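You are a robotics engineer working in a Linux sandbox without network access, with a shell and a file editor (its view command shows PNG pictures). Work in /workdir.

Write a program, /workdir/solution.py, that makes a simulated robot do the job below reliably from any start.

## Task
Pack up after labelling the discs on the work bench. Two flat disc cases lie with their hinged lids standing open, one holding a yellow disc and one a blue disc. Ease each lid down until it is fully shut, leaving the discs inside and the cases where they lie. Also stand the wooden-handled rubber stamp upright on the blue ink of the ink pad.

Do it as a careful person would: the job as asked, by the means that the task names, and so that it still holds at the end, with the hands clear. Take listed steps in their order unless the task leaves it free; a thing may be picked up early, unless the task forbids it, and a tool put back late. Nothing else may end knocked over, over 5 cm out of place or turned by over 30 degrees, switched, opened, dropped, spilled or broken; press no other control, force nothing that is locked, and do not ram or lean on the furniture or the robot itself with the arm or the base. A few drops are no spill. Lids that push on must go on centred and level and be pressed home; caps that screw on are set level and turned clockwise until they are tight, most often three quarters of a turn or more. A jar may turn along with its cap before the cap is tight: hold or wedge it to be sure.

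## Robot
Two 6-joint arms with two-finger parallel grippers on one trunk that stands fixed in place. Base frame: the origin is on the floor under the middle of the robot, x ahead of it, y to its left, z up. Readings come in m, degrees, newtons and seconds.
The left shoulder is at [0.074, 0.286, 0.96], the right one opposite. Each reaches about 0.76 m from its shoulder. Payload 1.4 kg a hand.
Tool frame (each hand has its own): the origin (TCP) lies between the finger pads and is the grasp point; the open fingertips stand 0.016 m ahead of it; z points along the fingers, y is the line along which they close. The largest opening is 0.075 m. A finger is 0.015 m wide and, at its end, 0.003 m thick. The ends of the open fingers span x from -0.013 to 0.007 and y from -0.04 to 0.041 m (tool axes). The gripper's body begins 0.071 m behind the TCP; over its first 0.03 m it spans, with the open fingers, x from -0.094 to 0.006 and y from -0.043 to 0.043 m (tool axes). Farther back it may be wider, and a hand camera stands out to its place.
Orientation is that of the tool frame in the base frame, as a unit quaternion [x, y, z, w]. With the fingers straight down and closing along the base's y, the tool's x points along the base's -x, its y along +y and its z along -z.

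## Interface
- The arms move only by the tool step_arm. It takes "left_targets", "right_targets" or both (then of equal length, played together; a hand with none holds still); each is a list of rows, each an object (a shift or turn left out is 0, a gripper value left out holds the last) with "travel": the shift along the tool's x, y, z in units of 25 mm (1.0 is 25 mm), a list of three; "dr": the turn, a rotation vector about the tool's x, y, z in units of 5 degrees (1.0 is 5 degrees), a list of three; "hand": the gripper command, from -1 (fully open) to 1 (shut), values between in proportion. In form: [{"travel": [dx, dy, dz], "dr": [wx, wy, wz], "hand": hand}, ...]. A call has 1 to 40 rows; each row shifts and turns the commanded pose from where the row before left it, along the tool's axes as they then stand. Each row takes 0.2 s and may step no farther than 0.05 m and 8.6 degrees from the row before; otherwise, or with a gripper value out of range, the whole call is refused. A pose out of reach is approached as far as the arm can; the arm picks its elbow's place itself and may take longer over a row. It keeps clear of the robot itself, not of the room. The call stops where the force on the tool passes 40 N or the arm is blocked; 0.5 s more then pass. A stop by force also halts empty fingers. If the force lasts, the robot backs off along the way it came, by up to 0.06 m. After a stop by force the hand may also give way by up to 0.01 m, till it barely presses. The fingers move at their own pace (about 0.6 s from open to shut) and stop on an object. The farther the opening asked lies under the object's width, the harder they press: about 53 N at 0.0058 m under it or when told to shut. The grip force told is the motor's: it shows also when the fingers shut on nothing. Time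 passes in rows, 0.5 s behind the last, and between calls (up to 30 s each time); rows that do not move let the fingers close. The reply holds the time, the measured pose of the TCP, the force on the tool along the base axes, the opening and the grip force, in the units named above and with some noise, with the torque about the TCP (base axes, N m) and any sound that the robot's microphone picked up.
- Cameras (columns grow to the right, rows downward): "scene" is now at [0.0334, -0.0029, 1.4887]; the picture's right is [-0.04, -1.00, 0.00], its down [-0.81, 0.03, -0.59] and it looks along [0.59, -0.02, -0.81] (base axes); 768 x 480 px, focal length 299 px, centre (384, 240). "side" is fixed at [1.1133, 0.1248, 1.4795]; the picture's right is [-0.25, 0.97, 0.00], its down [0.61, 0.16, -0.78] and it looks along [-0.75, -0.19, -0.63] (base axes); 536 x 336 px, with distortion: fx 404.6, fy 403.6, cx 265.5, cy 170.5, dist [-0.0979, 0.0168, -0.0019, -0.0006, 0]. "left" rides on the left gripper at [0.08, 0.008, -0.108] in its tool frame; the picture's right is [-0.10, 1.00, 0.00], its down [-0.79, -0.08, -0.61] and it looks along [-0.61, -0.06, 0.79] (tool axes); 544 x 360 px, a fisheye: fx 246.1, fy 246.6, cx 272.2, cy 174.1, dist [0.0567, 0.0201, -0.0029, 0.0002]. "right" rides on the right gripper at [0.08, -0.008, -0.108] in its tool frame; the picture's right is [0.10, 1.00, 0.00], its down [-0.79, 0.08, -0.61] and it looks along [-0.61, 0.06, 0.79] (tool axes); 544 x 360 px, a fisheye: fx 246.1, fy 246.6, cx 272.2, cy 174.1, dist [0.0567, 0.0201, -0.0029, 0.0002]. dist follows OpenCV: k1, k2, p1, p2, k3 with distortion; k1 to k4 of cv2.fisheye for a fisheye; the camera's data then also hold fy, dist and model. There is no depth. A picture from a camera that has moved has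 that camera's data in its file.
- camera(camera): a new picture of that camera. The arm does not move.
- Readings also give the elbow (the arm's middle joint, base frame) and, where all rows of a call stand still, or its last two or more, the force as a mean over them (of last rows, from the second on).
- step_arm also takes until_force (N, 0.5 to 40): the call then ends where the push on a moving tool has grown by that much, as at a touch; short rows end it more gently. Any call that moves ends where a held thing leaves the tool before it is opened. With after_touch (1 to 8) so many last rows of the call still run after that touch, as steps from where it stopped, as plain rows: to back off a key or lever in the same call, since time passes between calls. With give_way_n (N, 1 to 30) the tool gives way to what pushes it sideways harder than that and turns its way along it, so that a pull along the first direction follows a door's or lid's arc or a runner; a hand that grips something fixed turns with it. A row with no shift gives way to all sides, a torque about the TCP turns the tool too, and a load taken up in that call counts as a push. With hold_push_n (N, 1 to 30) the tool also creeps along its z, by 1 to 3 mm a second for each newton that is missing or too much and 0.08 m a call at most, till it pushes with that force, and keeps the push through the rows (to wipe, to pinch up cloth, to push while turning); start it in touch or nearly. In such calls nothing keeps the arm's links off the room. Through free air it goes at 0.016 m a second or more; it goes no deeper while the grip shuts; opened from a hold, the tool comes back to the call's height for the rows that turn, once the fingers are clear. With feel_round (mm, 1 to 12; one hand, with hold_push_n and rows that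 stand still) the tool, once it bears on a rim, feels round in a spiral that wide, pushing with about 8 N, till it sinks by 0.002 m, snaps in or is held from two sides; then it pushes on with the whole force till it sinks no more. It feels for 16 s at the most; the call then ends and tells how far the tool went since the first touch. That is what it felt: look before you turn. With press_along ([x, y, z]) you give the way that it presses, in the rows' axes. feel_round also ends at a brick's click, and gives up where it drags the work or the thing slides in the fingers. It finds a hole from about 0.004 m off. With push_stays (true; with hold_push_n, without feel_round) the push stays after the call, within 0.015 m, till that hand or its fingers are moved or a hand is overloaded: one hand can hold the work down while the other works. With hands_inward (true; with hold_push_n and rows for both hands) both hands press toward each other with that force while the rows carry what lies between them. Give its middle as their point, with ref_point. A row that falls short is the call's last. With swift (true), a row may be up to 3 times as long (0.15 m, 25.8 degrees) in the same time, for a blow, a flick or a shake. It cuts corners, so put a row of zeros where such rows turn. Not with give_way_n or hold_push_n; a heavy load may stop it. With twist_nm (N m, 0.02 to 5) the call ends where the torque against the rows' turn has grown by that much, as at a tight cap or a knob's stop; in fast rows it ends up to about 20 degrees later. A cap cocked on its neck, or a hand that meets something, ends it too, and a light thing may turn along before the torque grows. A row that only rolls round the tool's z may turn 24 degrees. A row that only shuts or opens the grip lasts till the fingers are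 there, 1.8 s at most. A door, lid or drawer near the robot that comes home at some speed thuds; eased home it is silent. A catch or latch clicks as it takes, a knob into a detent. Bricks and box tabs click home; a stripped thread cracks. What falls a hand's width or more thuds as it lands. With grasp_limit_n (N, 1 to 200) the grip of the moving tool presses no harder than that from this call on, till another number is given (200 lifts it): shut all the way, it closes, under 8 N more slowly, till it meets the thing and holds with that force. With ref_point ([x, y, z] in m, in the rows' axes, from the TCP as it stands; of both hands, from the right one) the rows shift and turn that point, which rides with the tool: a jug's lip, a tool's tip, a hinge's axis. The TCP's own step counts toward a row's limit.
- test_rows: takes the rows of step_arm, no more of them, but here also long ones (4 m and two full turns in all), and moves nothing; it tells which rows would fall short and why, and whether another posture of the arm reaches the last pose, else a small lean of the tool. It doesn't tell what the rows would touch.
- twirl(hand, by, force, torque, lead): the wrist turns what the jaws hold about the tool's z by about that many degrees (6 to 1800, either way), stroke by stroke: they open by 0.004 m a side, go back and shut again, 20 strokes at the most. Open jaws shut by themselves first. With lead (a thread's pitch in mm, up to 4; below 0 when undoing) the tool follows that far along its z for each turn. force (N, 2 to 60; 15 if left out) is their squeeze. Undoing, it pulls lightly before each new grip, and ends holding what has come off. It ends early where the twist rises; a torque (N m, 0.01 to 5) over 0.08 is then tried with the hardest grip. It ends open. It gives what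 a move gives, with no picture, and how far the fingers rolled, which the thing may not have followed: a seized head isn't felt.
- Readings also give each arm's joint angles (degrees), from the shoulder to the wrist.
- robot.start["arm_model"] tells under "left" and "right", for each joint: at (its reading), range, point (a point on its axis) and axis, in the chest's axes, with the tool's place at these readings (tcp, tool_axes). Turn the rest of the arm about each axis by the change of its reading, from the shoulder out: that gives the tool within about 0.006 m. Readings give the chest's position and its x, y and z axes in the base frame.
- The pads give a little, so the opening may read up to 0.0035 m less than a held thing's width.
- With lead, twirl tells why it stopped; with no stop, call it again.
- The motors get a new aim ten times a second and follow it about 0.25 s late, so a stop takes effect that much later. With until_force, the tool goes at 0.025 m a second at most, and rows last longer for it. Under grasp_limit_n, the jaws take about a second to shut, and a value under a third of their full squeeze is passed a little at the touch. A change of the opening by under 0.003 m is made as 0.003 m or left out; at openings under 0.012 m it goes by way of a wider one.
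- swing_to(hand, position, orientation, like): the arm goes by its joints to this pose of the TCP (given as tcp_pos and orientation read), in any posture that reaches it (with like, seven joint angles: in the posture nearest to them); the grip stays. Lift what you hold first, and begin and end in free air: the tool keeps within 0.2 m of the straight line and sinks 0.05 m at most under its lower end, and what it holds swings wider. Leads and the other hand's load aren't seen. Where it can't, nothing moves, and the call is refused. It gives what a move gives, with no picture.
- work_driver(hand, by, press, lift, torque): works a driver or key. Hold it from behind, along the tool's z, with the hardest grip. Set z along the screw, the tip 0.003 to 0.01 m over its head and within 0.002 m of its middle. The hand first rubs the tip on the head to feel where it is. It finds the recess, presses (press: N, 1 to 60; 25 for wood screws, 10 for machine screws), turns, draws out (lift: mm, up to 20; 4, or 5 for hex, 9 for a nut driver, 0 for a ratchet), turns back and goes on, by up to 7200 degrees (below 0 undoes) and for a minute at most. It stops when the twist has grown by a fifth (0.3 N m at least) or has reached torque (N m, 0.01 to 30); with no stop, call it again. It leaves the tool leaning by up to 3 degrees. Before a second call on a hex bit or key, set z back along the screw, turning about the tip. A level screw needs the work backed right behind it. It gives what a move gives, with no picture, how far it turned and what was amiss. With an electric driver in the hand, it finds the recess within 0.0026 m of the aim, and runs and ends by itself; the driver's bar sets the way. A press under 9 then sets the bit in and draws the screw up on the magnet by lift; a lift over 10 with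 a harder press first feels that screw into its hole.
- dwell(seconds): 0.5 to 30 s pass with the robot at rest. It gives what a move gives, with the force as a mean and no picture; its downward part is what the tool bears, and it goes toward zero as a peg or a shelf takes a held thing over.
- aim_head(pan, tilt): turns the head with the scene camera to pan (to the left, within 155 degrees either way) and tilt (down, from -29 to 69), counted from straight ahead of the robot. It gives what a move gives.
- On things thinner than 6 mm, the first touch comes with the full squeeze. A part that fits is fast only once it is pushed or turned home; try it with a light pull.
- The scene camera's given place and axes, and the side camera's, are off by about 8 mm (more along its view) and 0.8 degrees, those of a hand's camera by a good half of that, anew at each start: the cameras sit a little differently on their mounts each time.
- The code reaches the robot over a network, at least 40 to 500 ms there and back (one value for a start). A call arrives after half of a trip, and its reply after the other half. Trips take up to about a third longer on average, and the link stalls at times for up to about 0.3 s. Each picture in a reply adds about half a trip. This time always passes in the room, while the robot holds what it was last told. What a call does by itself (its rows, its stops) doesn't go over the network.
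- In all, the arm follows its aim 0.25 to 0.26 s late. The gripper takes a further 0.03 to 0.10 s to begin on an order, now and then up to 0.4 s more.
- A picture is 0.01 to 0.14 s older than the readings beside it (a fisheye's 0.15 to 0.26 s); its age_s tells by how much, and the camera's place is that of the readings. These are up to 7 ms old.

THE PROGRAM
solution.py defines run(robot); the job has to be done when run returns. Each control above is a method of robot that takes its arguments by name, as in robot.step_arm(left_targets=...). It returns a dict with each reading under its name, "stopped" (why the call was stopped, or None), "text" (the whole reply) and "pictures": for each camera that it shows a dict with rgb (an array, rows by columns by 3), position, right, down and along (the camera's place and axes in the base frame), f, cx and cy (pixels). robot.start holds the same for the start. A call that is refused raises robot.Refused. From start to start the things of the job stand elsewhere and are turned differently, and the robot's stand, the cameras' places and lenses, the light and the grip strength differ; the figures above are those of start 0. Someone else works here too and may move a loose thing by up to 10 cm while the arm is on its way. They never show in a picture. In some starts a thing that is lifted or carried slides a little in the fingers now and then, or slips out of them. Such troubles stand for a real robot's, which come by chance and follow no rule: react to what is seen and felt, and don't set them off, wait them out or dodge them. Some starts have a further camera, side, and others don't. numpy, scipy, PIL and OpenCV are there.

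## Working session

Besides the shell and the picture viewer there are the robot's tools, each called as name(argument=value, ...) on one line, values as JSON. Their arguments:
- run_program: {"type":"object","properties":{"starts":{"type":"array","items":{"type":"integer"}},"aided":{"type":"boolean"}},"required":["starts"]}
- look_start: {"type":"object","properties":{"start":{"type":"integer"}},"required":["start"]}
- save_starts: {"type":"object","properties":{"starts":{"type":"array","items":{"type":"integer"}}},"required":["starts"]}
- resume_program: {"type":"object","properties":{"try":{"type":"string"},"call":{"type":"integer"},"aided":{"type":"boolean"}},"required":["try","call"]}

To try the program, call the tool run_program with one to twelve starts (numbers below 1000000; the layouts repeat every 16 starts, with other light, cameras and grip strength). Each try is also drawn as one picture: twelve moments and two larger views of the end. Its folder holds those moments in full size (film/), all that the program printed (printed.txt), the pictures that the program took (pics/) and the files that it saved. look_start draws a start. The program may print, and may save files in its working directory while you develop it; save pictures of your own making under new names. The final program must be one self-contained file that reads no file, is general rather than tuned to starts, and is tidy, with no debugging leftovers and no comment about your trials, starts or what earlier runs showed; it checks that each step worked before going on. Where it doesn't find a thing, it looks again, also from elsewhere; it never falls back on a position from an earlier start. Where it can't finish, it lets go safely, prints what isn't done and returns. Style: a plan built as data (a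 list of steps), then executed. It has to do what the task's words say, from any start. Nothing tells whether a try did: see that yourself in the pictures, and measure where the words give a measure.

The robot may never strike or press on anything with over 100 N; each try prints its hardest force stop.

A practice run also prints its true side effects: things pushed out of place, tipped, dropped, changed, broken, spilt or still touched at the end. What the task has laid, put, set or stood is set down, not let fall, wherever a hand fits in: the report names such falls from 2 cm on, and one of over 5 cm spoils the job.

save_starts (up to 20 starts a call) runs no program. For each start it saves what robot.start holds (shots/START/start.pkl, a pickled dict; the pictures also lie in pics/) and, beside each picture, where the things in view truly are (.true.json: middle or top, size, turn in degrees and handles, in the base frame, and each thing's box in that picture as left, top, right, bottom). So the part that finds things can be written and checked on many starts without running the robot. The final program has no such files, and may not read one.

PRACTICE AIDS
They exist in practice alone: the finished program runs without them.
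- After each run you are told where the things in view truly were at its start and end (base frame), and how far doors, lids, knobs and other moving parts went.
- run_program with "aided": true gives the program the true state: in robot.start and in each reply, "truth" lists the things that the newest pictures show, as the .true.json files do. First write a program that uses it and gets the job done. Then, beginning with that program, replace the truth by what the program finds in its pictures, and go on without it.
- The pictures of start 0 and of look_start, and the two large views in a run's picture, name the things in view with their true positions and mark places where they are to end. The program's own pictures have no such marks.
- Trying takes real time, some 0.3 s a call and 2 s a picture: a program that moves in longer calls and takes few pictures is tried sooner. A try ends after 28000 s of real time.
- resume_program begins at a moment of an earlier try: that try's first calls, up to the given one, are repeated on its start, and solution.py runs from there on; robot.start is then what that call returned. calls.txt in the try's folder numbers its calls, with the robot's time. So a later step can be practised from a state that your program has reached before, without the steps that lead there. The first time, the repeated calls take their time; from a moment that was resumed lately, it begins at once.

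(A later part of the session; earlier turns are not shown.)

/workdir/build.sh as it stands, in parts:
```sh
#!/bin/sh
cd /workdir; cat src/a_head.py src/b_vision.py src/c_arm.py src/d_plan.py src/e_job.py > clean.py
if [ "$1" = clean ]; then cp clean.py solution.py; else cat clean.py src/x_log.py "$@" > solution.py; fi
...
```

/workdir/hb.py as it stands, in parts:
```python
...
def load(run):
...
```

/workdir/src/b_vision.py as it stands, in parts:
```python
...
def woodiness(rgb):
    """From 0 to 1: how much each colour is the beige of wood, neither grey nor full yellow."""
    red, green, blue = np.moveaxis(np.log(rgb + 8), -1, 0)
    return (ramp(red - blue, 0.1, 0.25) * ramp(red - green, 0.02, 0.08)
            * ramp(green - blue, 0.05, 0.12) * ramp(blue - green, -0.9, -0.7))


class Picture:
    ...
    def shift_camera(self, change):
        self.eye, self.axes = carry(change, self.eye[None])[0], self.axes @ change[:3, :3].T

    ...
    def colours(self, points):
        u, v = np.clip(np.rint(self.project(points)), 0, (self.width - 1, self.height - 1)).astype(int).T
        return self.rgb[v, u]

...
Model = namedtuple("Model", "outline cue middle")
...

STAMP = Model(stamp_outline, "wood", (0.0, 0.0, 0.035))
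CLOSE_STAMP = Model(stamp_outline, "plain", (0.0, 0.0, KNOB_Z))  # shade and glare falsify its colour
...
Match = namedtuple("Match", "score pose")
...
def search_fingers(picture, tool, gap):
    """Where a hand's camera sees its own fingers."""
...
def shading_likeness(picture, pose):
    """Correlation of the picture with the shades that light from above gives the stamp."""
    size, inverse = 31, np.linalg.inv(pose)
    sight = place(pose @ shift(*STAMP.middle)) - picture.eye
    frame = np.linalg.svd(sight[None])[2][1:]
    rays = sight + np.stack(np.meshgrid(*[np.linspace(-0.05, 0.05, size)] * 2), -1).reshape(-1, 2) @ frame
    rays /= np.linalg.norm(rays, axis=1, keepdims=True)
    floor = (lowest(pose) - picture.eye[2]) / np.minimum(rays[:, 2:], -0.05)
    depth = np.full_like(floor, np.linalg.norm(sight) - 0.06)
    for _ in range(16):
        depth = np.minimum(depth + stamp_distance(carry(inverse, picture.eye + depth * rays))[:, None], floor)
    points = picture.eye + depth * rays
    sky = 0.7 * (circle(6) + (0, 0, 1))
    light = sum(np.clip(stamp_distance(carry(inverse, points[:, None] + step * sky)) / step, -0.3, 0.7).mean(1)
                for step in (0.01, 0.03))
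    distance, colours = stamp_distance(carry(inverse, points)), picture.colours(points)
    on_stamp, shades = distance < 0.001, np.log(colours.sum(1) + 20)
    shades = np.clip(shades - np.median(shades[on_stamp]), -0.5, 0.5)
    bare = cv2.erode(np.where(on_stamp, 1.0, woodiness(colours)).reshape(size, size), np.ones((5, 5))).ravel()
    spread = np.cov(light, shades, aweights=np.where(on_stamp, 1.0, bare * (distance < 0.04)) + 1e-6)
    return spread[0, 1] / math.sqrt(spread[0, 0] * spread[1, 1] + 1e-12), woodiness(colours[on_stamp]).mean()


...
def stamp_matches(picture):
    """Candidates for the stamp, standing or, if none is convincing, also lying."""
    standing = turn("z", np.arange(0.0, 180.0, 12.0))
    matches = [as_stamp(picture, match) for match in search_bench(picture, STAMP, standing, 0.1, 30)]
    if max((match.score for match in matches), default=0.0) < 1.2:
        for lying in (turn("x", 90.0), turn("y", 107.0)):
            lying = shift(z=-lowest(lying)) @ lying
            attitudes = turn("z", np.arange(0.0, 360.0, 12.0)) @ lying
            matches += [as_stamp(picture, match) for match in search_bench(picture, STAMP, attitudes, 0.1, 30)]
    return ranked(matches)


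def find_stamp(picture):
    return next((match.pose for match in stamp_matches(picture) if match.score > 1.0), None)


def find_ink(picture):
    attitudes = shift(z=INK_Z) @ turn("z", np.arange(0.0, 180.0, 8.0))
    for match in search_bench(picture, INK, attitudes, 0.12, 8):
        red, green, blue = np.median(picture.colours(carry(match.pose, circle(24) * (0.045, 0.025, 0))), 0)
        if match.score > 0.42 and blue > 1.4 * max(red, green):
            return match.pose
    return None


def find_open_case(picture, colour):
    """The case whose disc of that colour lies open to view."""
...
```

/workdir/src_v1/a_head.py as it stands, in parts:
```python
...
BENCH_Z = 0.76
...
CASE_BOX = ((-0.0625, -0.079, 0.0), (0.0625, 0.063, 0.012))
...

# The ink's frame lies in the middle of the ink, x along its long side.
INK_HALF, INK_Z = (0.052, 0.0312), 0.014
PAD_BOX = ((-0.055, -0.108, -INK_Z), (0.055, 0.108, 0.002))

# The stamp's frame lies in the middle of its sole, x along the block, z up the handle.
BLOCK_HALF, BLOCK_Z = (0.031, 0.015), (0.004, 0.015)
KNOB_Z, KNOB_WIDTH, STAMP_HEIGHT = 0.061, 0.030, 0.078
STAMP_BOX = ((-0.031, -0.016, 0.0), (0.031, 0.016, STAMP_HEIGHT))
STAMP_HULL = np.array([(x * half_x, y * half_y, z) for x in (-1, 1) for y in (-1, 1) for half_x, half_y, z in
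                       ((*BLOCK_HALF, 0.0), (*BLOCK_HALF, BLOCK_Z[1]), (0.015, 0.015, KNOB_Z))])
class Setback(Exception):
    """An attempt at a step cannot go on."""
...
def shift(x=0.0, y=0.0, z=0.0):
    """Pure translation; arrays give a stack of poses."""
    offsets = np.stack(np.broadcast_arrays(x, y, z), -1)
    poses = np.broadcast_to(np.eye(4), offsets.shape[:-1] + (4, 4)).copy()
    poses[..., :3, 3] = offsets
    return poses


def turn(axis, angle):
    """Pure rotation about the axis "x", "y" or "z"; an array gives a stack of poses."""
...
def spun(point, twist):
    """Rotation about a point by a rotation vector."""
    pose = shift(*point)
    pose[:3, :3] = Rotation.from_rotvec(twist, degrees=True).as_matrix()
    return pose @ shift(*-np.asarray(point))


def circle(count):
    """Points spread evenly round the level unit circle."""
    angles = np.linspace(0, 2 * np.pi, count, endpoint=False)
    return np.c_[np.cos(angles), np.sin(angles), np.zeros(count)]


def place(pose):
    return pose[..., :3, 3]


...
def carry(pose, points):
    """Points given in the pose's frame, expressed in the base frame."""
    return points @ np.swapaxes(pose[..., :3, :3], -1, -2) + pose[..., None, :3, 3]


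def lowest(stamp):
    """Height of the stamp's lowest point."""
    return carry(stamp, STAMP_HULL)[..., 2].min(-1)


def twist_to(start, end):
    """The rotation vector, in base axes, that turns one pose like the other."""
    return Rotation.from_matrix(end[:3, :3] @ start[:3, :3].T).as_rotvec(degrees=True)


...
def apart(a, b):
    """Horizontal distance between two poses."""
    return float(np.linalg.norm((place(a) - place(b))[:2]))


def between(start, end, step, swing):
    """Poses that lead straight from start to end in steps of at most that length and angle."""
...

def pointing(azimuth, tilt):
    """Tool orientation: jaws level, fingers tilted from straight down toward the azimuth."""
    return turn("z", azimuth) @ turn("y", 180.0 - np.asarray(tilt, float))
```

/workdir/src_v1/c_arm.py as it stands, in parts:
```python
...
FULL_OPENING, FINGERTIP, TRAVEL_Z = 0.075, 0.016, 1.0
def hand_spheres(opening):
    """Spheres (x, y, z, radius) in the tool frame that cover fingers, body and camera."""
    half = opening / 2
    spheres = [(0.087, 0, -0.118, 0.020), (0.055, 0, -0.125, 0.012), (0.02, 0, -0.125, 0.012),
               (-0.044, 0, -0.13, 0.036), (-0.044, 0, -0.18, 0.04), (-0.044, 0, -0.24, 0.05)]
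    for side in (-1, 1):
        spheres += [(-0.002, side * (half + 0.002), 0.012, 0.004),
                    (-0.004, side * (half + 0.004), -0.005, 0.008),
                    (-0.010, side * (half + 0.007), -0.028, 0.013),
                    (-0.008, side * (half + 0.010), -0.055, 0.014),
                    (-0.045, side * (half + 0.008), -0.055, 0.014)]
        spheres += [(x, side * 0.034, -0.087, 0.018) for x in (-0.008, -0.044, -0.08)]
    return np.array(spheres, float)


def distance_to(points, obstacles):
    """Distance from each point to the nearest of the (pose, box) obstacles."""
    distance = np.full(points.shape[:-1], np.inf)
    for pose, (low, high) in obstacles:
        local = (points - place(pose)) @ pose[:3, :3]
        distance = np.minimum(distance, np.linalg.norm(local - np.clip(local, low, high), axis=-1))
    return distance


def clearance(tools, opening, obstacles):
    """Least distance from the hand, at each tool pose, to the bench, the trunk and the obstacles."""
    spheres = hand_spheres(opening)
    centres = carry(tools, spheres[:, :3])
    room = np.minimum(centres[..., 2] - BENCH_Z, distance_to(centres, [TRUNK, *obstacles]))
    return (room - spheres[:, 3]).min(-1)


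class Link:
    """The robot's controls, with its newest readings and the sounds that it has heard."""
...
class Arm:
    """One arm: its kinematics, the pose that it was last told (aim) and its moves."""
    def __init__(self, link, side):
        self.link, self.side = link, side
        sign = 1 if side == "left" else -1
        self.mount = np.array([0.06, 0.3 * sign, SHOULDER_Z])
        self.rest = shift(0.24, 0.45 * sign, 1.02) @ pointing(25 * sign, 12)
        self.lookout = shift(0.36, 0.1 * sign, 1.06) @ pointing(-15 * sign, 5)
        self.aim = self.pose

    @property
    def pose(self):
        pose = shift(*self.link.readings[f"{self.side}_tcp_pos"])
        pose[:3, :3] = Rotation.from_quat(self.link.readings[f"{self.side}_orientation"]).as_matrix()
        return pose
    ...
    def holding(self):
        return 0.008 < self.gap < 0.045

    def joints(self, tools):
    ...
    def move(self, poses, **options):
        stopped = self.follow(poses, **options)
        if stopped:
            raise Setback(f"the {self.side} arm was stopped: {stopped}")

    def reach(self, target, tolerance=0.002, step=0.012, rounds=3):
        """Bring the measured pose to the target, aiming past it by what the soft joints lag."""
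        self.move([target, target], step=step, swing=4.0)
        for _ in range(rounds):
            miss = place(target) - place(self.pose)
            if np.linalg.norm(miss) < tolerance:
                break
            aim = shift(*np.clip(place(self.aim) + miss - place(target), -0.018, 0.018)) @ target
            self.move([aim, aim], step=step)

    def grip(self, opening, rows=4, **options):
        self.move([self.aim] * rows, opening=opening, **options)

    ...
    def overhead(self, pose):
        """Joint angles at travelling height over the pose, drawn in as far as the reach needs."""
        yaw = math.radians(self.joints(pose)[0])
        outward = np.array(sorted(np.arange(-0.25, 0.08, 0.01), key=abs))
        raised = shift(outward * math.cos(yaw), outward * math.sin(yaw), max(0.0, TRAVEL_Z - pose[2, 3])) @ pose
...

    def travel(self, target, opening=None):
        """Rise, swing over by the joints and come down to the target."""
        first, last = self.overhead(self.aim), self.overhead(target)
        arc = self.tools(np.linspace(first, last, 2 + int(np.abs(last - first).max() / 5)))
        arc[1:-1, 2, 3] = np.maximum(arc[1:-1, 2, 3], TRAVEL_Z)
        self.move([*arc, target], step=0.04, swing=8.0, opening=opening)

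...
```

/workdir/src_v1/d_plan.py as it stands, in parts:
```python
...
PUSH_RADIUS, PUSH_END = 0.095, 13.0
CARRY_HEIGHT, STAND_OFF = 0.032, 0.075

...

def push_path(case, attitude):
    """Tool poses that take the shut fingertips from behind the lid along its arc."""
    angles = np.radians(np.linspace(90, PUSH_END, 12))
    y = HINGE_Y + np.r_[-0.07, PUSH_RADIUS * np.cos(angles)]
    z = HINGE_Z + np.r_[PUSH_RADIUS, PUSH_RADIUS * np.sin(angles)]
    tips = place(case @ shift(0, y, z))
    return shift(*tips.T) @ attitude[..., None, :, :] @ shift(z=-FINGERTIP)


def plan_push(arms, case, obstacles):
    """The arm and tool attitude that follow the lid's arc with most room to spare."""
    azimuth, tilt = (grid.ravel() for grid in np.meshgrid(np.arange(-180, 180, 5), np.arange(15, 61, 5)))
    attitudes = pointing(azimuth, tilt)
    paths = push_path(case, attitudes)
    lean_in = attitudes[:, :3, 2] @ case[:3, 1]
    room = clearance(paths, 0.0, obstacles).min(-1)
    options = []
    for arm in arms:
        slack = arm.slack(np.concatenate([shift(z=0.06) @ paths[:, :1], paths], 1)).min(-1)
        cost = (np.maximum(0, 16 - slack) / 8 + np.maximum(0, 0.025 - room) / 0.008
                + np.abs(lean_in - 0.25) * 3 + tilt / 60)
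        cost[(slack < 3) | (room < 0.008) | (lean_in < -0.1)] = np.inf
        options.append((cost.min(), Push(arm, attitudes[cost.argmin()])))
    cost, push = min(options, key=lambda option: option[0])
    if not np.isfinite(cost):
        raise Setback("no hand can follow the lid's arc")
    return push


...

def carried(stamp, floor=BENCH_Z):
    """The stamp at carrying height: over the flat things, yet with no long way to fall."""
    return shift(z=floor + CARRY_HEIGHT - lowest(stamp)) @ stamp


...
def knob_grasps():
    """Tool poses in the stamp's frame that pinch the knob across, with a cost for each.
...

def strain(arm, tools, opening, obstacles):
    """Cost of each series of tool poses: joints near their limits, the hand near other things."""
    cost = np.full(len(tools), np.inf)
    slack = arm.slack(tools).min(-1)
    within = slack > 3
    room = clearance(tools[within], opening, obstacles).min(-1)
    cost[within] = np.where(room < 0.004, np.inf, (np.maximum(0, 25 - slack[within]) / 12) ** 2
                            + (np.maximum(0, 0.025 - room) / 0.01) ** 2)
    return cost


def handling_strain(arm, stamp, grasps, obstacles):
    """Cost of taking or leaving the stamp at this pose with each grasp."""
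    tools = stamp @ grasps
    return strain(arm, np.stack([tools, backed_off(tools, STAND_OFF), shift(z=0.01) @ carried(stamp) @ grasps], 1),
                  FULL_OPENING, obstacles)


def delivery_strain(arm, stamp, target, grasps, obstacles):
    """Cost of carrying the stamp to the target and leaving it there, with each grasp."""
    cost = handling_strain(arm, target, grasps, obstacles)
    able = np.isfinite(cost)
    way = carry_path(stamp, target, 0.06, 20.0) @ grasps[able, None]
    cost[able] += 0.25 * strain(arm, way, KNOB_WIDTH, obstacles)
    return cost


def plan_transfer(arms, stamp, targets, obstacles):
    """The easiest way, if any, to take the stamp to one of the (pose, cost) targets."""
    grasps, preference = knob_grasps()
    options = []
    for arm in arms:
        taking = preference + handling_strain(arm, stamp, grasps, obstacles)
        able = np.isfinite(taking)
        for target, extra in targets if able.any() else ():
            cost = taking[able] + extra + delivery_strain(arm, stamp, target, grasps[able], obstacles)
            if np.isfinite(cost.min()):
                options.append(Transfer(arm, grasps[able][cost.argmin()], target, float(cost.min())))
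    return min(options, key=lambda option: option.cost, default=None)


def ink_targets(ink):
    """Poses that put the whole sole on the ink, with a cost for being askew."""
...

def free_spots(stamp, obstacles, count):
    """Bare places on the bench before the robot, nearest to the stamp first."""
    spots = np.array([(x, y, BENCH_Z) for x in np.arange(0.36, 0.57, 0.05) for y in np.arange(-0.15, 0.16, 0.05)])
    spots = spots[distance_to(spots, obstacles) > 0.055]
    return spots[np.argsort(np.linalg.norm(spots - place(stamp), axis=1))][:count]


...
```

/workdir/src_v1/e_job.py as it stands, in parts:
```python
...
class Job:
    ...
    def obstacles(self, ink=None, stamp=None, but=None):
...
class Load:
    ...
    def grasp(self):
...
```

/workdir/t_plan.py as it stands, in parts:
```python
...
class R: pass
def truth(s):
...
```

View /workdir/pics/a.png

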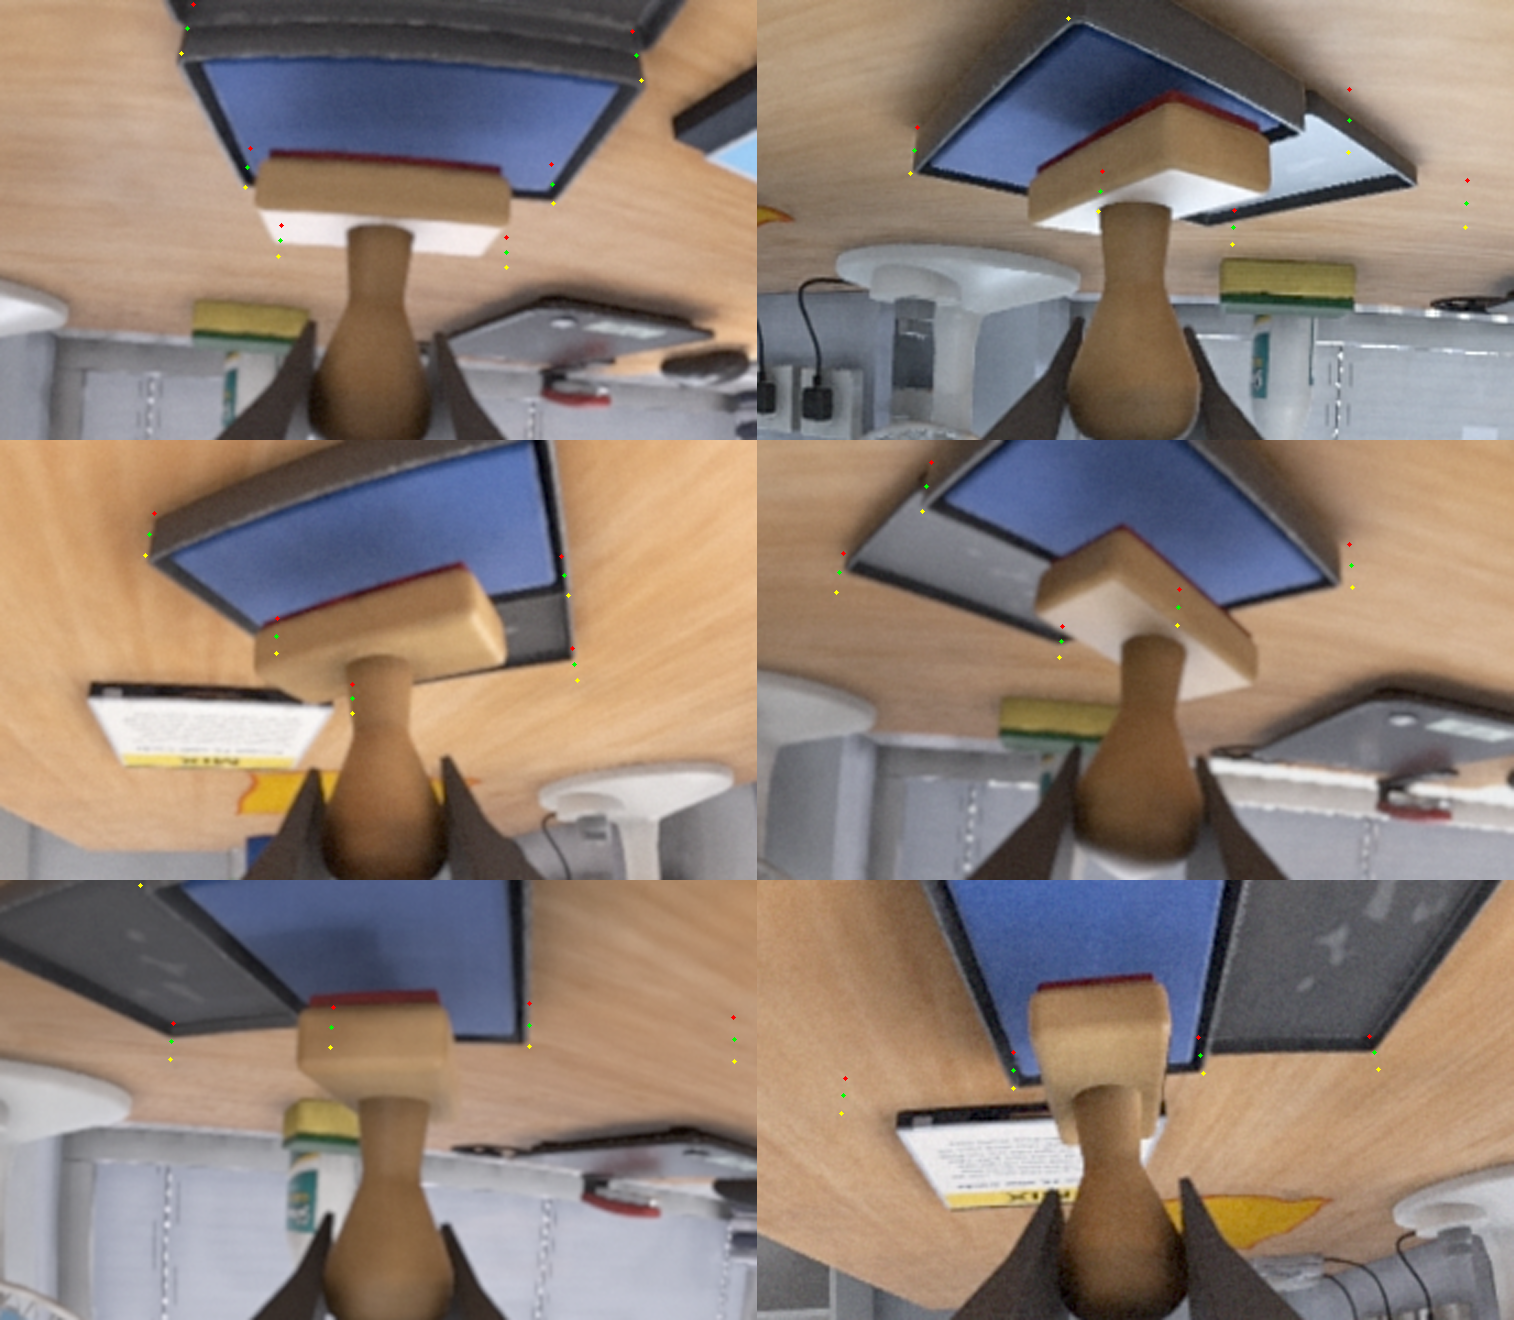

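```bash
cd /workdir && python3 - <<'E'
def sub(s,a,b):
    assert a in s, a
    return s.replace(a,b)
p='src/a_head.py'; s=open(p).read()
s=sub(s,'''# The ink's frame lies in the middle of the ink, x along its long side.
INK_HALF, INK_Z = (0.052, 0.0312), 0.014
PAD_BOX = ((-0.055, -0.108, -INK_Z), (0.055, 0.108, 0.002))
''','''# The ink's frame lies in the middle of the ink, x along its long side, y away from the pad's lid.
INK_HALF, INK_Z = (0.052, 0.0312), 0.014
PAD_BOX = ((-0.055, -0.036, -INK_Z), (0.055, 0.036, 0.001))
PAD_LID_BOX = ((-0.055, -0.108, -INK_Z), (0.055, -0.036, -0.008))
''')
s=sub(s,'''KNOB_Z, KNOB_WIDTH, STAMP_HEIGHT = 0.061, 0.030, 0.078
STAMP_BOX = ((-0.031, -0.016, 0.0), (0.031, 0.016, STAMP_HEIGHT))
''','''NECK_Z, KNOB_Z, KNOB_WIDTH, STAMP_MIDDLE = 0.029, 0.061, 0.030, (0.0, 0.0, 0.035)
STAMP_BOX = ((-0.031, -0.016, 0.0), (0.031, 0.016, 0.078))
''')
s=sub(s,'''def twist_to(start, end):''','''def resting(attitude, spot):
    """The stamp in this attitude with its middle over the spot and its lowest point as high."""
    middle = place(attitude @ shift(*STAMP_MIDDLE))
    return shift(spot[0] - middle[..., 0], spot[1] - middle[..., 1], spot[2] - lowest(attitude)) @ attitude


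def twist_to(start, end):''')
s=sub(s,'''def pointing(azimuth, tilt):''','''def distance_to(points, obstacles):
    """Distance from each point to the nearest of the (pose, box) obstacles."""
    distance = np.full(points.shape[:-1], np.inf)
    for pose, (low, high) in obstacles:
        local = (points - place(pose)) @ pose[:3, :3]
        distance = np.minimum(distance, np.linalg.norm(local - np.clip(local, low, high), axis=-1))
    return distance


def pointing(azimuth, tilt):''')
s=s.rstrip('\n')+'''


STANDING, LYING = np.eye(4), (turn("x", 90.0), turn("y", 107.0))


'''
open(p,'w').write(s)

p='src/b_vision.py'; s=open(p).read()
s=sub(s,'Model(stamp_outline, "wood", (0.0, 0.0, 0.035))','Model(stamp_outline, "wood", STAMP_MIDDLE)')
s=sub(s,'''        for lying in (turn("x", 90.0), turn("y", 107.0)):
            lying = shift(z=-lowest(lying)) @ lying
            attitudes = turn("z", np.arange(0.0, 360.0, 12.0)) @ lying
''','''        for lying in LYING:
            attitudes = resting(turn("z", np.arange(0.0, 360.0, 12.0)) @ lying, (0, 0, 0))
''')
s=sub(s,'''def find_stamp(picture):
    return next((match.pose for match in stamp_matches(picture) if match.score > 1.0), None)
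''','''def find_stamp(picture, things=()):
    """The stamp on the bench or, nearer along the line of sight, on one of the flat things."""
    stamp = next((match.pose for match in stamp_matches(picture) if match.score > 1.0), None)
    for pose, box in things if stamp is not None else ():
        middle, top = place(stamp @ shift(*STAMP_MIDDLE)), pose[2, 3] + box[1][2]
        sight = picture.eye - middle
        spot = np.r_[middle[:2] + sight[:2] * (top - BENCH_Z) / sight[2], top]
        if top < BENCH_Z + 0.02 and distance_to(spot, [(pose, box)]) < 0.001:
            return resting(stamp, spot)
    return stamp
''')
s=sub(s,'''            return match.pose
    return None


def find_open_case''','''            return max(match.pose @ turn("z", (0.0, 180.0)), key=lambda ink: woodiness(
                picture.colours(carry(ink, circle(24) * (0.04, 0.022, 0) + (0, 0.075, -INK_Z)))).mean())
    return None


def find_open_case''')
s=s.replace("place(pose @ shift(*STAMP.middle))","place(pose @ shift(*STAMP_MIDDLE))")
open(p,'w').write(s)

p='src/c_arm.py'; s=open(p).read()
a=s.index('def distance_to'); b=s.index('def clearance'); s=s[:a]+s[b:]
s=sub(s,'''        spheres += [(-0.002, side * (half + 0.002), 0.012, 0.004),
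                    (-0.004, side * (half + 0.004), -0.005, 0.008),
                    (-0.010, side * (half + 0.007), -0.028, 0.013),
''','''        spheres += [(0.004, side * (half + 0.001), 0.013, 0.003),
                    (-0.005, side * (half + 0.001), 0.013, 0.003),
                    (0.002, side * (half + 0.002), -0.002, 0.005),
                    (-0.014, side * (half + 0.002), -0.002, 0.005),
                    (-0.003, side * (half + 0.005), -0.028, 0.010),
                    (-0.029, side * (half + 0.005), -0.028, 0.008),
''')
s=sub(s,'''        self.aim = self.pose

    @property
    def pose(self):''','''        self.aim = self.pose
        self.fingers = Match(0.6, np.eye(4))  # where the hand's camera sees them, in the tool frame
        self.droop = np.zeros(3)              # how the hand is truly turned from its reading

    @property
    def pose(self):''')
s=sub(s,'''        return 0.008 < self.gap < 0.045
''','''        return 0.008 < self.gap < 0.07 and self.link.readings[f"{self.side}_finger_force"] > 5

    def picture(self):
        """A picture from the hand, with the camera placed by how it sees the hand's own fingers."""
        picture, tool = self.link.picture(self.side), self.pose
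        if self.gap > 0.07:
            seen = search_fingers(picture, tool, self.gap)
            if seen.score > self.fingers.score:
                self.fingers = Match(seen.score, np.linalg.inv(tool) @ seen.pose)
        picture.shift_camera(spun(place(tool), self.droop) @ tool @ np.linalg.inv(tool @ self.fingers.pose))
        return picture
''')
a=s.index('    def reach('); b=s.index('    def grip(')
s=s[:a]+'''    def reach(self, poses, tolerance=0.002, step=0.012, **options):
        """Lead the measured pose through the poses, aiming past them by what the soft joints lag."""
        for _ in range(4):
            lag = shift(*np.clip(place(self.aim) - place(self.pose), -0.018, 0.018))
            self.move(lag @ np.array([*poses, poses[-1]]), step=step, swing=4.0, **options)
            poses = poses[-1:]
            if np.linalg.norm(place(poses[-1]) - place(self.pose)) < tolerance:
                break

'''+s[b:]
s=sub(s,'''        first, last = self.overhead(self.aim), self.overhead(target)
''','''        self.droop = np.zeros(3)
        first, last = self.overhead(self.aim), self.overhead(target)
''')
open(p,'w').write(s)

p='src/d_plan.py'; s=open(p).read()
s=sub(s,'CARRY_HEIGHT, STAND_OFF = 0.032, 0.075','CARRY_HEIGHT, STAND_OFF, NARROW_OPENING = 0.036, 0.075, 0.046')
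a=s.index('def carried('); b=s.index('def strain(')
s=s[:a]+'''def carried(stamp):
    """The stamp at carrying height: over the flat things, yet with no long way to fall."""
    return shift(z=BENCH_Z + CARRY_HEIGHT - lowest(stamp)) @ stamp


def carry_path(start, end, step, swing):
    """Poses of the stamp at carrying height, its knob going straight from start to end."""
    knob = shift(z=KNOB_Z)
    way = between(start @ knob, end @ knob, step, swing) @ np.linalg.inv(knob)
    return carried(np.concatenate([[start], way]))


def stamp_grasps(stamp):
    """Tool poses in the stamp's frame that pinch its handle with level jaws, with a cost for each.

    Deep pinches of the knob from the side are best; shallow ones, also of the neck, serve where
    the stamp lies on the bench.
    """
    kinds = [(KNOB_Z, depth, tilt, extra) for depth, extra in ((0.003, 0.0), (-0.006, 4.0))
             for tilt in range(-90, 91, 3)] + [(NECK_Z, -0.007, tilt, 6.0) for tilt in (78, 84, 90)]
    height, depth, tilt, extra, around = np.array([(*kind, around) for kind in kinds for around in range(0, 360, 5)]).T
    grasps = shift(z=height) @ pointing(around, tilt) @ shift(0.003, 0.0, depth)
    level = np.abs(grasps[:, :3, 1] @ stamp[2, :3]) < 0.1
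    return grasps[level], (((np.abs(tilt) - 45) / 30) ** 2 + 1.5 * (tilt < 0) + extra)[level]


'''+s[b:]
s=sub(s,'np.where(room < 0.004, np.inf','np.where(room < 0.003, np.inf')
s=sub(s,'''def handling_strain(arm, stamp, grasps, obstacles):''','''def handling_strain(arm, stamp, grasps, opening, obstacles):''')
s=sub(s,'''                  FULL_OPENING, obstacles)''','''                  opening, obstacles)''')
s=sub(s,'cost = handling_strain(arm, target, grasps, obstacles)','cost = handling_strain(arm, target, grasps, FULL_OPENING, obstacles)')
s=sub(s,'''    able = np.isfinite(cost)
    way = carry_path(stamp, target, 0.06, 20.0) @ grasps[able, None]
    cost[able] += 0.25 * strain(arm, way, KNOB_WIDTH, obstacles)
''','''    able = np.isfinite(cost)
    if able.any():
        way = carry_path(stamp, target, 0.06, 20.0) @ grasps[able, None]
        cost[able] += 0.25 * strain(arm, way, KNOB_WIDTH, obstacles)
''')
s=sub(s,'grasps, preference = knob_grasps()','grasps, preference = stamp_grasps(stamp)')
s=sub(s,'handling_strain(arm, stamp, grasps, obstacles)\n','handling_strain(arm, stamp, grasps, NARROW_OPENING, obstacles)\n')
a=s.index('def free_spots(')
s=s[:a]+'''def bench_poses(stamp, attitude, obstacles, count):
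    """The stamp in this attitude, turned all ways, on so many bare spots before the robot."""
    spots = np.array([(x, y, BENCH_Z) for x in np.arange(0.36, 0.57, 0.05) for y in np.arange(-0.15, 0.16, 0.05)])
    cost = np.linalg.norm(spots - place(stamp), axis=1) + 20 * np.maximum(0, 0.07 - distance_to(spots, obstacles))
    return [resting(turn("z", angle) @ attitude, spot) for spot in spots[np.argsort(cost)[:count]]
            for angle in range(0, 360, 30)]


def plan_stamp_move(takers, arms, stamp, ink, obstacles):
    """A transfer by one of the takers onto the ink. Where that is too hard, the stamp is first
    stood on the bench, or even laid there anew, such that any of the arms can go on from there."""
    lying = max((turn("z", flip) @ side @ turn("z", flip) for side in LYING for flip in (0, 180)),
                key=lambda attitude: attitude[2, :3] @ stamp[2, :3])
    targets = ink_targets(ink)
    best = plan_transfer(takers, stamp, targets, obstacles)
    for attitude, bearable in ((STANDING, 12), (lying, 35)):
        if best is None or best.cost > bearable:
            onward = [(pose, plan_transfer(arms, pose, targets, obstacles))
                      for pose in bench_poses(stamp, attitude, obstacles, 3)]
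            targets = sorted(((pose, transfer.cost + 5) for pose, transfer in onward if transfer),
                             key=lambda target: target[1])
            options = filter(None, (best, plan_transfer(takers, stamp, targets, obstacles)))
            best = min(options, key=lambda option: option.cost, default=None)
    if best is None:
        raise Setback("no hand can take the stamp to the ink")
    return best
'''
s=sub(s,'''            targets = sorted(((pose, transfer.cost + 5) for pose, transfer in onward if transfer),
                             key=lambda target: target[1])
''','''            targets = [(pose, transfer.cost + 5) for pose, transfer in onward if transfer]
''')
s=sub(s,"max((turn(\"z\", flip) @ side @ turn(\"z\", flip) for","max((side @ turn(\"z\", flip) for")
open(p,'w').write(s)
E
cat t_plan.py | head -30
cat > t_lie.py <<'E'
from t_plan import *
from multiprocessing import Pool
def lean(p): return math.degrees(math.acos(np.clip(p[2,2],-1,1)))
def setup(s):
    r=R(); r.start=pickle.load(open(f'shots/{s}/start.pkl','rb')); l=Link(r); arms=[Arm(l,x) for x in('left','right')]
    stamp,ink,cs=truth(s); return arms,stamp,ink,[(c,CASE_BOX) for c in cs]+[(ink,PAD_BOX),(ink,PAD_LID_BOX)]
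def f(k):
    rng=np.random.default_rng(k); s=k%16
    arms,stamp,ink,ob=setup(s)
    if k>=16:
      for _ in range(200):
        u=rng.uniform(0,0.9); xy=place(stamp)*(1-u)+u*place(ink)+rng.normal(0,0.03,3)
        q=resting(turn('z',rng.uniform(0,360))@LYING[int(rng.uniform()<0.15)],(*xy[:2],BENCH_Z))
        H=carry(q,np.r_[STAMP_HULL[STAMP_HULL[:,2]<0.05],circle(8)*0.0156+(0,0,KNOB_Z),[(0,0,0.077)]]); H[:,2]=BENCH_Z
        if distance_to(H,ob).min()>0.001: break
      stamp=q
    out=f'{k} ({stamp[0,3]:.2f},{stamp[1,3]:.2f}) to{math.degrees(math.atan2(stamp[1,2],stamp[0,2])):.0f} l{lean(stamp):.0f}:'; t0=time.time()
    for n in range(5):
        try: t=plan_stamp_move(arms,arms,stamp,ink,ob)
        except Setback: return out+' FAIL'
        out+=f' [{t.arm.side[0]} c{t.cost:.0f} t{np.degrees(np.arctan2(-t.grasp[2,0],-t.grasp[2,2])):.0f} {"neck" if t.grasp[2,3]<0.045 else ""} room{1000*clearance(stamp@t.grasp,NARROW_OPENING,ob):.0f} l{lean(t.target):.0f}]'
        stamp=t.target
        if apart(stamp,ink)<0.01: break
    return out+f' {time.time()-t0:.0f}s'
if __name__=='__main__':
    for r in Pool(2).imap(f,range(int(sys.argv[1]),int(sys.argv[2]))): print(r,flush=True)
E
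time python3 t_lie.py 0 56
```

```text
import pickle,json,glob,numpy as np,time
exec(''.join(open(f'src/{f}.py').read() for f in('a_head','c_arm','d_plan')))
np.set_printoptions(precision=0,suppress=True,linewidth=200)
class R: pass
def truth(s):
    T={}
    for f in glob.glob(f'shots/{s}/pics/*.true.json'):
        for t in json.load(open(f))['things']: T[t['name']]=t
    st=T['rubber stamp']; stamp=shift(*st['centre'][:2],0.76)@turn('z',st['yaw'])
    p=T['ink pad']; ink=shift(*p['top'])@turn('z',p['yaw']) if 'top' in p else shift(*p['centre'][:2],0.774)@turn('z',p['yaw'])@shift(y=-0.036)
    cs=[shift(T[n]['pivot'][0],T[n]['pivot'][1]+0.066,0.76) for n in('mix disc case lid','backup disc case lid')]
    return stamp,ink,cs
if __name__=='__main__':
  for s in range(16):
    r=R(); r.start=pickle.load(open(f'shots/{s}/start.pkl','rb')); l=Link(r); arms=[Arm(l,x) for x in('left','right')]
    stamp,ink,cs=truth(s)
    o=f'{s:2d} '
    for c in cs:
        p=plan_push(arms,c,[(stamp,STAMP_BOX),(ink,PAD_BOX)]); z=p.attitude[:3,2]
        o+=f'{p.arm.side[0]} az {np.degrees(np.arctan2(z[1],z[0])):.0f} t {np.degrees(np.arccos(-z[2])):.0f} | '
    ob=[(c,CASE_BOX) for c in cs]+[(ink,PAD_BOX)]
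    t=plan_transfer(arms,stamp,[(ink@turn('z',f+d),(d/6)**2) for f in(0,180) for d in(-6,0,6)],ob)
    if t is None: print(o,None); continue
    a,b=stamp@t.grasp,t.target@t.grasp
    print(o,t.arm.side[0],f'cost {t.cost:.1f} tilt {np.degrees(np.arccos(-t.grasp[2,2])):.0f} d {wrap(heading(t.target)-heading(ink),180):.0f}',t.arm.joints(a),t.arm.joints(b),1000*clearance(np.array([a,b]),0.075,ob))Traceback (most recent call last):
  File "/workdir/t_lie.py", line 26, in <module>
    for r in Pool(2).imap(f,range(int(sys.argv[1]),int(sys.argv[2]))): print(r,flush=True)
                                      ^^^
NameError: name 'sys' is not defined. Did you forget to import 'sys'?

real	0m0.510s
user	0m0.590s
sys	0m0.069s
```

```bash
cd /workdir && sed -i "s/('a_head','c_arm','d_plan')/('a_head','b_vision','c_arm','d_plan')/; s/^import pickle,/import sys,pickle,/" t_plan.py && time python3 t_lie.py 0 56
```

```text
0 (0.33,-0.05) to0 l0: [r c0 t45  room31 l0] 0s
1 (0.50,-0.08) to0 l0: [r c0 t45  room42 l0] 0s
2 (0.34,-0.02) to0 l0: [r c9 t63  room13 l0] 0s
3 (0.32,0.11) to0 l0: [l c0 t45  room42 l0] 0s
4 (0.34,0.08) to0 l0: [r c1 t60  room21 l0] 0s
5 (0.40,0.05) to0 l0: [r c0 t57  room28 l0] 0s
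6 (0.39,-0.12) to0 l0: [r c5 t63  room13 l0] 0s
7 (0.47,-0.00) to0 l0: [l c0 t54  room36 l0] 0s
8 (0.40,-0.10) to0 l0: [l c0 t45  room36 l0] 1s
9 (0.39,0.01) to0 l0: [r c0 t57  room28 l0] 0s
10 (0.34,0.07) to0 l0: [l c0 t45  room42 l0] 1s
11 (0.28,-0.01) to0 l0: [r c0 t57  room28 l0] 0s
12 (0.42,0.05) to0 l0: [l c1 t60  room21 l0] 0s
13 (0.36,-0.06) to0 l0: [r c0 t51  room42 l0] 0s
14 (0.43,-0.02) to0 l0: [r c0 t45  room42 l0] 0s
15 (0.35,-0.05) to0 l0: [r c0 t48  room42 l0] 0s
16 (0.53,-0.07) to-136 l107: [r c16 t-57  room3 l0] [r c0 t45  room42 l0] 10s
17 (0.46,-0.06) to114 l90: [l c34 t-78  room4 l90] [r c9 t60  room5 l0] 16s
18 (0.45,0.02) to-101 l90: [r c36 t-81  room4 l90] [l c16 t45  room6 l0] [r c3 t63  room13 l0] 19s
19 (0.41,0.06) to22 l90: [l c37 t84 neck room3 l90] [l c8 t51  room5 l0] 19s
20 (0.38,0.02) to140 l90: [r c10 t66  room5 l0] 0s
21 (0.45,0.01) to-19 l90: FAIL
22 (0.59,-0.06) to152 l107: [r c12 t66  room7 l0] 0s
23 (0.53,-0.05) to105 l90: FAIL
24 (0.38,-0.10) to80 l90: FAIL
25 (0.44,0.02) to-89 l90: [r c13 t66  room5 l0] 11s
26 (0.37,0.08) to-157 l90: [l c8 t54  room5 l0] 0s
27 (0.56,0.01) to-115 l90: [r c36 t-72  room3 l90] [l c13 t45  room6 l0] [r c0 t51  room33 l0] 16s
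28 (0.56,0.03) to29 l90: FAIL
29 (0.35,-0.09) to47 l107: [l c15 t66  room5 l0] 13s
30 (0.37,0.00) to-6 l90: [r c34 t90 neck room6 l90] [l c8 t60  room5 l0] 21s
31 (0.39,-0.05) to123 l90: [r c17 t66  room5 l0] 13s
32 (0.43,-0.08) to157 l90: [r c13 t45  room6 l0] [r c0 t45  room42 l0] 12s
33 (0.46,-0.04) to-71 l107: [r c10 t66  room6 l0] 0s
34 (0.30,0.03) to84 l90: [l c16 t45  room6 l0] [r c3 t63  room13 l0] 9s
35 (0.39,0.09) to-31 l90: [l c35 t90 neck room4 l90] [r c8 t48  room5 l0] 17s
36 (0.48,-0.02) to28 l90: FAIL
37 (0.43,-0.02) to12 l90: FAIL
38 (0.57,-0.07) to-149 l90: [r c38 t-75  room3 l90] [r c17 t45  room6 l0] [r c4 t63  room13 l0] 11s
39 (0.47,0.03) to113 l90: FAIL
40 (0.28,-0.06) to-34 l90: [r c9 t66  room5 l0] 0s
41 (0.53,-0.06) to174 l90: [r c34 t-78  room4 l90] [r c10 t66  room5 l0] 6s
42 (0.33,0.00) to67 l90: [l c8 t51  room5 l0] 0s
43 (0.33,-0.06) to21 l90: [r c32 t90  room5 l90] [l c13 t45  room6 l0] [r c0 t51  room42 l0] 26s
44 (0.42,0.08) to-32 l90: [l c36 t90 neck room6 l90] [r c14 t45  room6 l0] [l c1 t60  room21 l0] 21s
45 (0.49,-0.07) to94 l90: [l c35 t-72  room3 l90] [r c8 t48  room5 l0] 12s
46 (0.37,-0.01) to1 l90: [r c34 t90 neck room6 l90] [l c8 t60  room5 l0] 20s
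47 (0.54,-0.06) to-102 l90: [r c16 t51  room5 l0] [r c0 t48  room42 l0] 13s
48 (0.51,-0.11) to145 l90: [r c13 t45  room6 l0] [r c0 t45  room42 l0] 10s
49 (0.66,-0.01) to-146 l90: FAIL
50 (0.56,-0.02) to-5 l90: FAIL
51 (0.38,0.09) to-14 l90: [l c33 t90 neck room6 l90] [r c8 t48  room5 l0] 19s
52 (0.33,0.07) to86 l90: [l c12 t69  room5 l0] 0s
53 (0.36,0.11) to-52 l90: [r c14 t54  room3 l0] [r c0 t57  room28 l0] 10s
54 (0.44,-0.04) to-59 l90: [r c21 t54  room3 l0] [r c4 t63  room13 l0] 9s
55 (0.48,-0.02) to122 l90: [l c34 t-81  room4 l90] [r c9 t66  room5 l0] 13s
real	3m56.694s
user	7m13.733s
sys	0m21.121s
```

```bash
cd /workdir && python3 - <<'E'
p='src/d_plan.py'; s=open(p).read()
s=s.replace("for tilt in range(-90, 91, 3)] + [(NECK_Z, -0.007, tilt, 6.0) for tilt in (78, 84, 90)]","for tilt in range(-135, 136, 3)] + [(NECK_Z, -0.007, tilt, 6.0) for tilt in range(84, 109, 6)]")
open(p,'w').write(s)
p='src/a_head.py'; s=open(p).read()
s=s.replace("STAMP_MIDDLE = 0.029,","STAMP_MIDDLE = 0.031,")
open(p,'w').write(s)
p='t_lie.py'; s=open(p).read()
s=s.replace("range(int(sys.argv[1]),int(sys.argv[2]))","eval(sys.argv[1])")
open(p,'w').write(s)
E
time python3 t_lie.py "[21,23,24,28,36,37,39,49,50,17,19,27,38,45]"
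```

```text
21 (0.45,0.01) to-19 l90: [l c38 t108 neck room4 l90] [r c14 t54  room5 l0] [r c0 t57  room28 l0] 22s
23 (0.53,-0.05) to105 l90: [r c46 t-129  room3 l90] [r c10 t66  room5 l0] 15s
24 (0.38,-0.10) to80 l90: FAIL
28 (0.56,0.03) to29 l90: FAIL
36 (0.48,-0.02) to28 l90: [r c39 t108 neck room4 l90] [l c14 t72  room5 l0] 21s
37 (0.43,-0.02) to12 l90: [r c37 t102 neck room5 l90] [l c14 t54  room5 l0] [r c0 t57  room28 l0] 23s
39 (0.47,0.03) to113 l90: FAIL
49 (0.66,-0.01) to-146 l90: FAIL
50 (0.56,-0.02) to-5 l90: FAIL
17 (0.46,-0.06) to114 l90: [l c34 t-78  room4 l90] [r c9 t60  room5 l0] 18s
19 (0.41,0.06) to22 l90: FAIL
27 (0.56,0.01) to-115 l90: [r c36 t-72  room3 l90] [l c13 t45  room6 l0] [r c0 t51  room33 l0] 20s
38 (0.57,-0.07) to-149 l90: [r c38 t-75  room3 l90] [r c17 t45  room6 l0] [r c4 t63  room13 l0] 15s
45 (0.49,-0.07) to94 l90: [l c35 t-72  room3 l90] [r c8 t48  room5 l0] 14s
real	2m5.924s
user	3m48.619s
sys	0m9.180s
```

```bash
cd /workdir && python3 - <<'E'
p='src/d_plan.py'; s=open(p).read()
a=s.index('def stamp_grasps('); b=s.index('def strain(')
s=s[:a]+'''def combinations(*values):
    return (grid.ravel() for grid in np.meshgrid(*values))


def stamp_grasps(stamp):
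    """Tool poses in the stamp's frame that pinch it with level jaws, with a cost for each.

    Deep pinches of the knob from the side are best. Where the stamp lies on the bench, shallow
    ones serve, or a pinch of a corner of the block.
    """
    around, tilt, depth = combinations(np.arange(0, 360, 5), np.arange(-120, 121, 3), (0.003, -0.006))
    knob = shift(z=KNOB_Z) @ pointing(around, tilt) @ shift(0.003, 0.0, depth)
    knob_cost = ((np.abs(tilt) - 45) / 30) ** 2 + 1.5 * (tilt < 0) + 4.0 * (depth < 0)
    around, roll, x, y = combinations(np.arange(0, 360, 5), (-90, 90), (-0.021, 0.021), (-0.01, 0.01))
    block = shift(x, y, BLOCK_Z[1] / 2) @ turn("z", around) @ turn("x", roll) @ shift(z=-0.005)
    grasps, cost = np.r_[knob, block], np.r_[knob_cost, np.full(len(block), 7.0)]
    level = np.abs(grasps[:, :3, 1] @ stamp[2, :3]) < 0.32
    return grasps[level], cost[level]


'''+s[b:]
s=s.replace('''    azimuth, tilt = (grid.ravel() for grid in np.meshgrid(np.arange(-180, 180, 5), np.arange(15, 61, 5)))''','''    azimuth, tilt = combinations(np.arange(-180, 180, 5), np.arange(15, 61, 5))''')
s=s.replace('''def combinations(*values):
    return (grid.ravel() for grid in np.meshgrid(*values))


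''','')
s=s.replace('''def push_path(''','''def combinations(*values):
    return (grid.ravel() for grid in np.meshgrid(*values))


def push_path(''')
open(p,'w').write(s)
p='src/a_head.py'; s=open(p).read()
s=s.replace("NECK_Z, KNOB_Z, KNOB_WIDTH, STAMP_MIDDLE = 0.031,","KNOB_Z, KNOB_WIDTH, STAMP_MIDDLE =")
open(p,'w').write(s)
p='t_lie.py'; s=open(p).read()
s=s.replace('"neck"','"block"')
open(p,'w').write(s)
E
time python3 t_lie.py "[21,23,24,28,36,37,39,49,50,17,19,27,38,45]"
```

```text
21 (0.45,0.01) to-19 l90: [r c28 t-180 block room14 l90] [r c14 t54  room5 l0] [r c0 t57  room28 l0] 24s
23 (0.53,-0.05) to105 l90: [r c27 t-180 block room14 l90] [r c9 t66  room5 l0] 15s
24 (0.38,-0.10) to80 l90: [r c27 t-180 block room14 l90] [r c8 t51  room5 l0] 28s
28 (0.56,0.03) to29 l90: [l c31 t-180 block room14 l90] [l c16 t51  room5 l0] [l c1 t60  room21 l0] 17s
36 (0.48,-0.02) to28 l90: [l c29 t-180 block room14 l90] [l c14 t72  room5 l0] 22s
37 (0.43,-0.02) to12 l90: [l c28 t-180 block room14 l90] [l c14 t54  room5 l0] [r c0 t57  room28 l0] 24s
39 (0.47,0.03) to113 l90: [r c27 t-180 block room14 l90] [r c9 t66  room5 l0] 15s
49 (0.66,-0.01) to-146 l90: [l c32 t-180 block room5 l90] [l c13 t51  room5 l0] [r c0 t45  room30 l0] 36s
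50 (0.56,-0.02) to-5 l90: [r c32 t-180 block room14 l90] [r c16 t51  room5 l0] [r c3 t63  room13 l0] 16s
17 (0.46,-0.06) to114 l90: [r c27 t-180 block room14 l90] [r c9 t60  room5 l0] 19s
19 (0.41,0.06) to22 l90: [l c27 t-180 block room14 l90] [l c8 t45  room6 l0] 23s
27 (0.56,0.01) to-115 l90: [l c27 t-180 block room14 l90] [l c13 t45  room6 l0] [r c0 t51  room33 l0] 20s
38 (0.57,-0.07) to-149 l90: [l c33 t-180 block room14 l90] [r c18 t51  room5 l0] [r c4 t63  room13 l0] 15s
45 (0.49,-0.07) to94 l90: [r c27 t-180 block room14 l90] [r c8 t48  room5 l0] 14s
real	2m28.362s
user	4m31.839s
sys	0m10.908s
```

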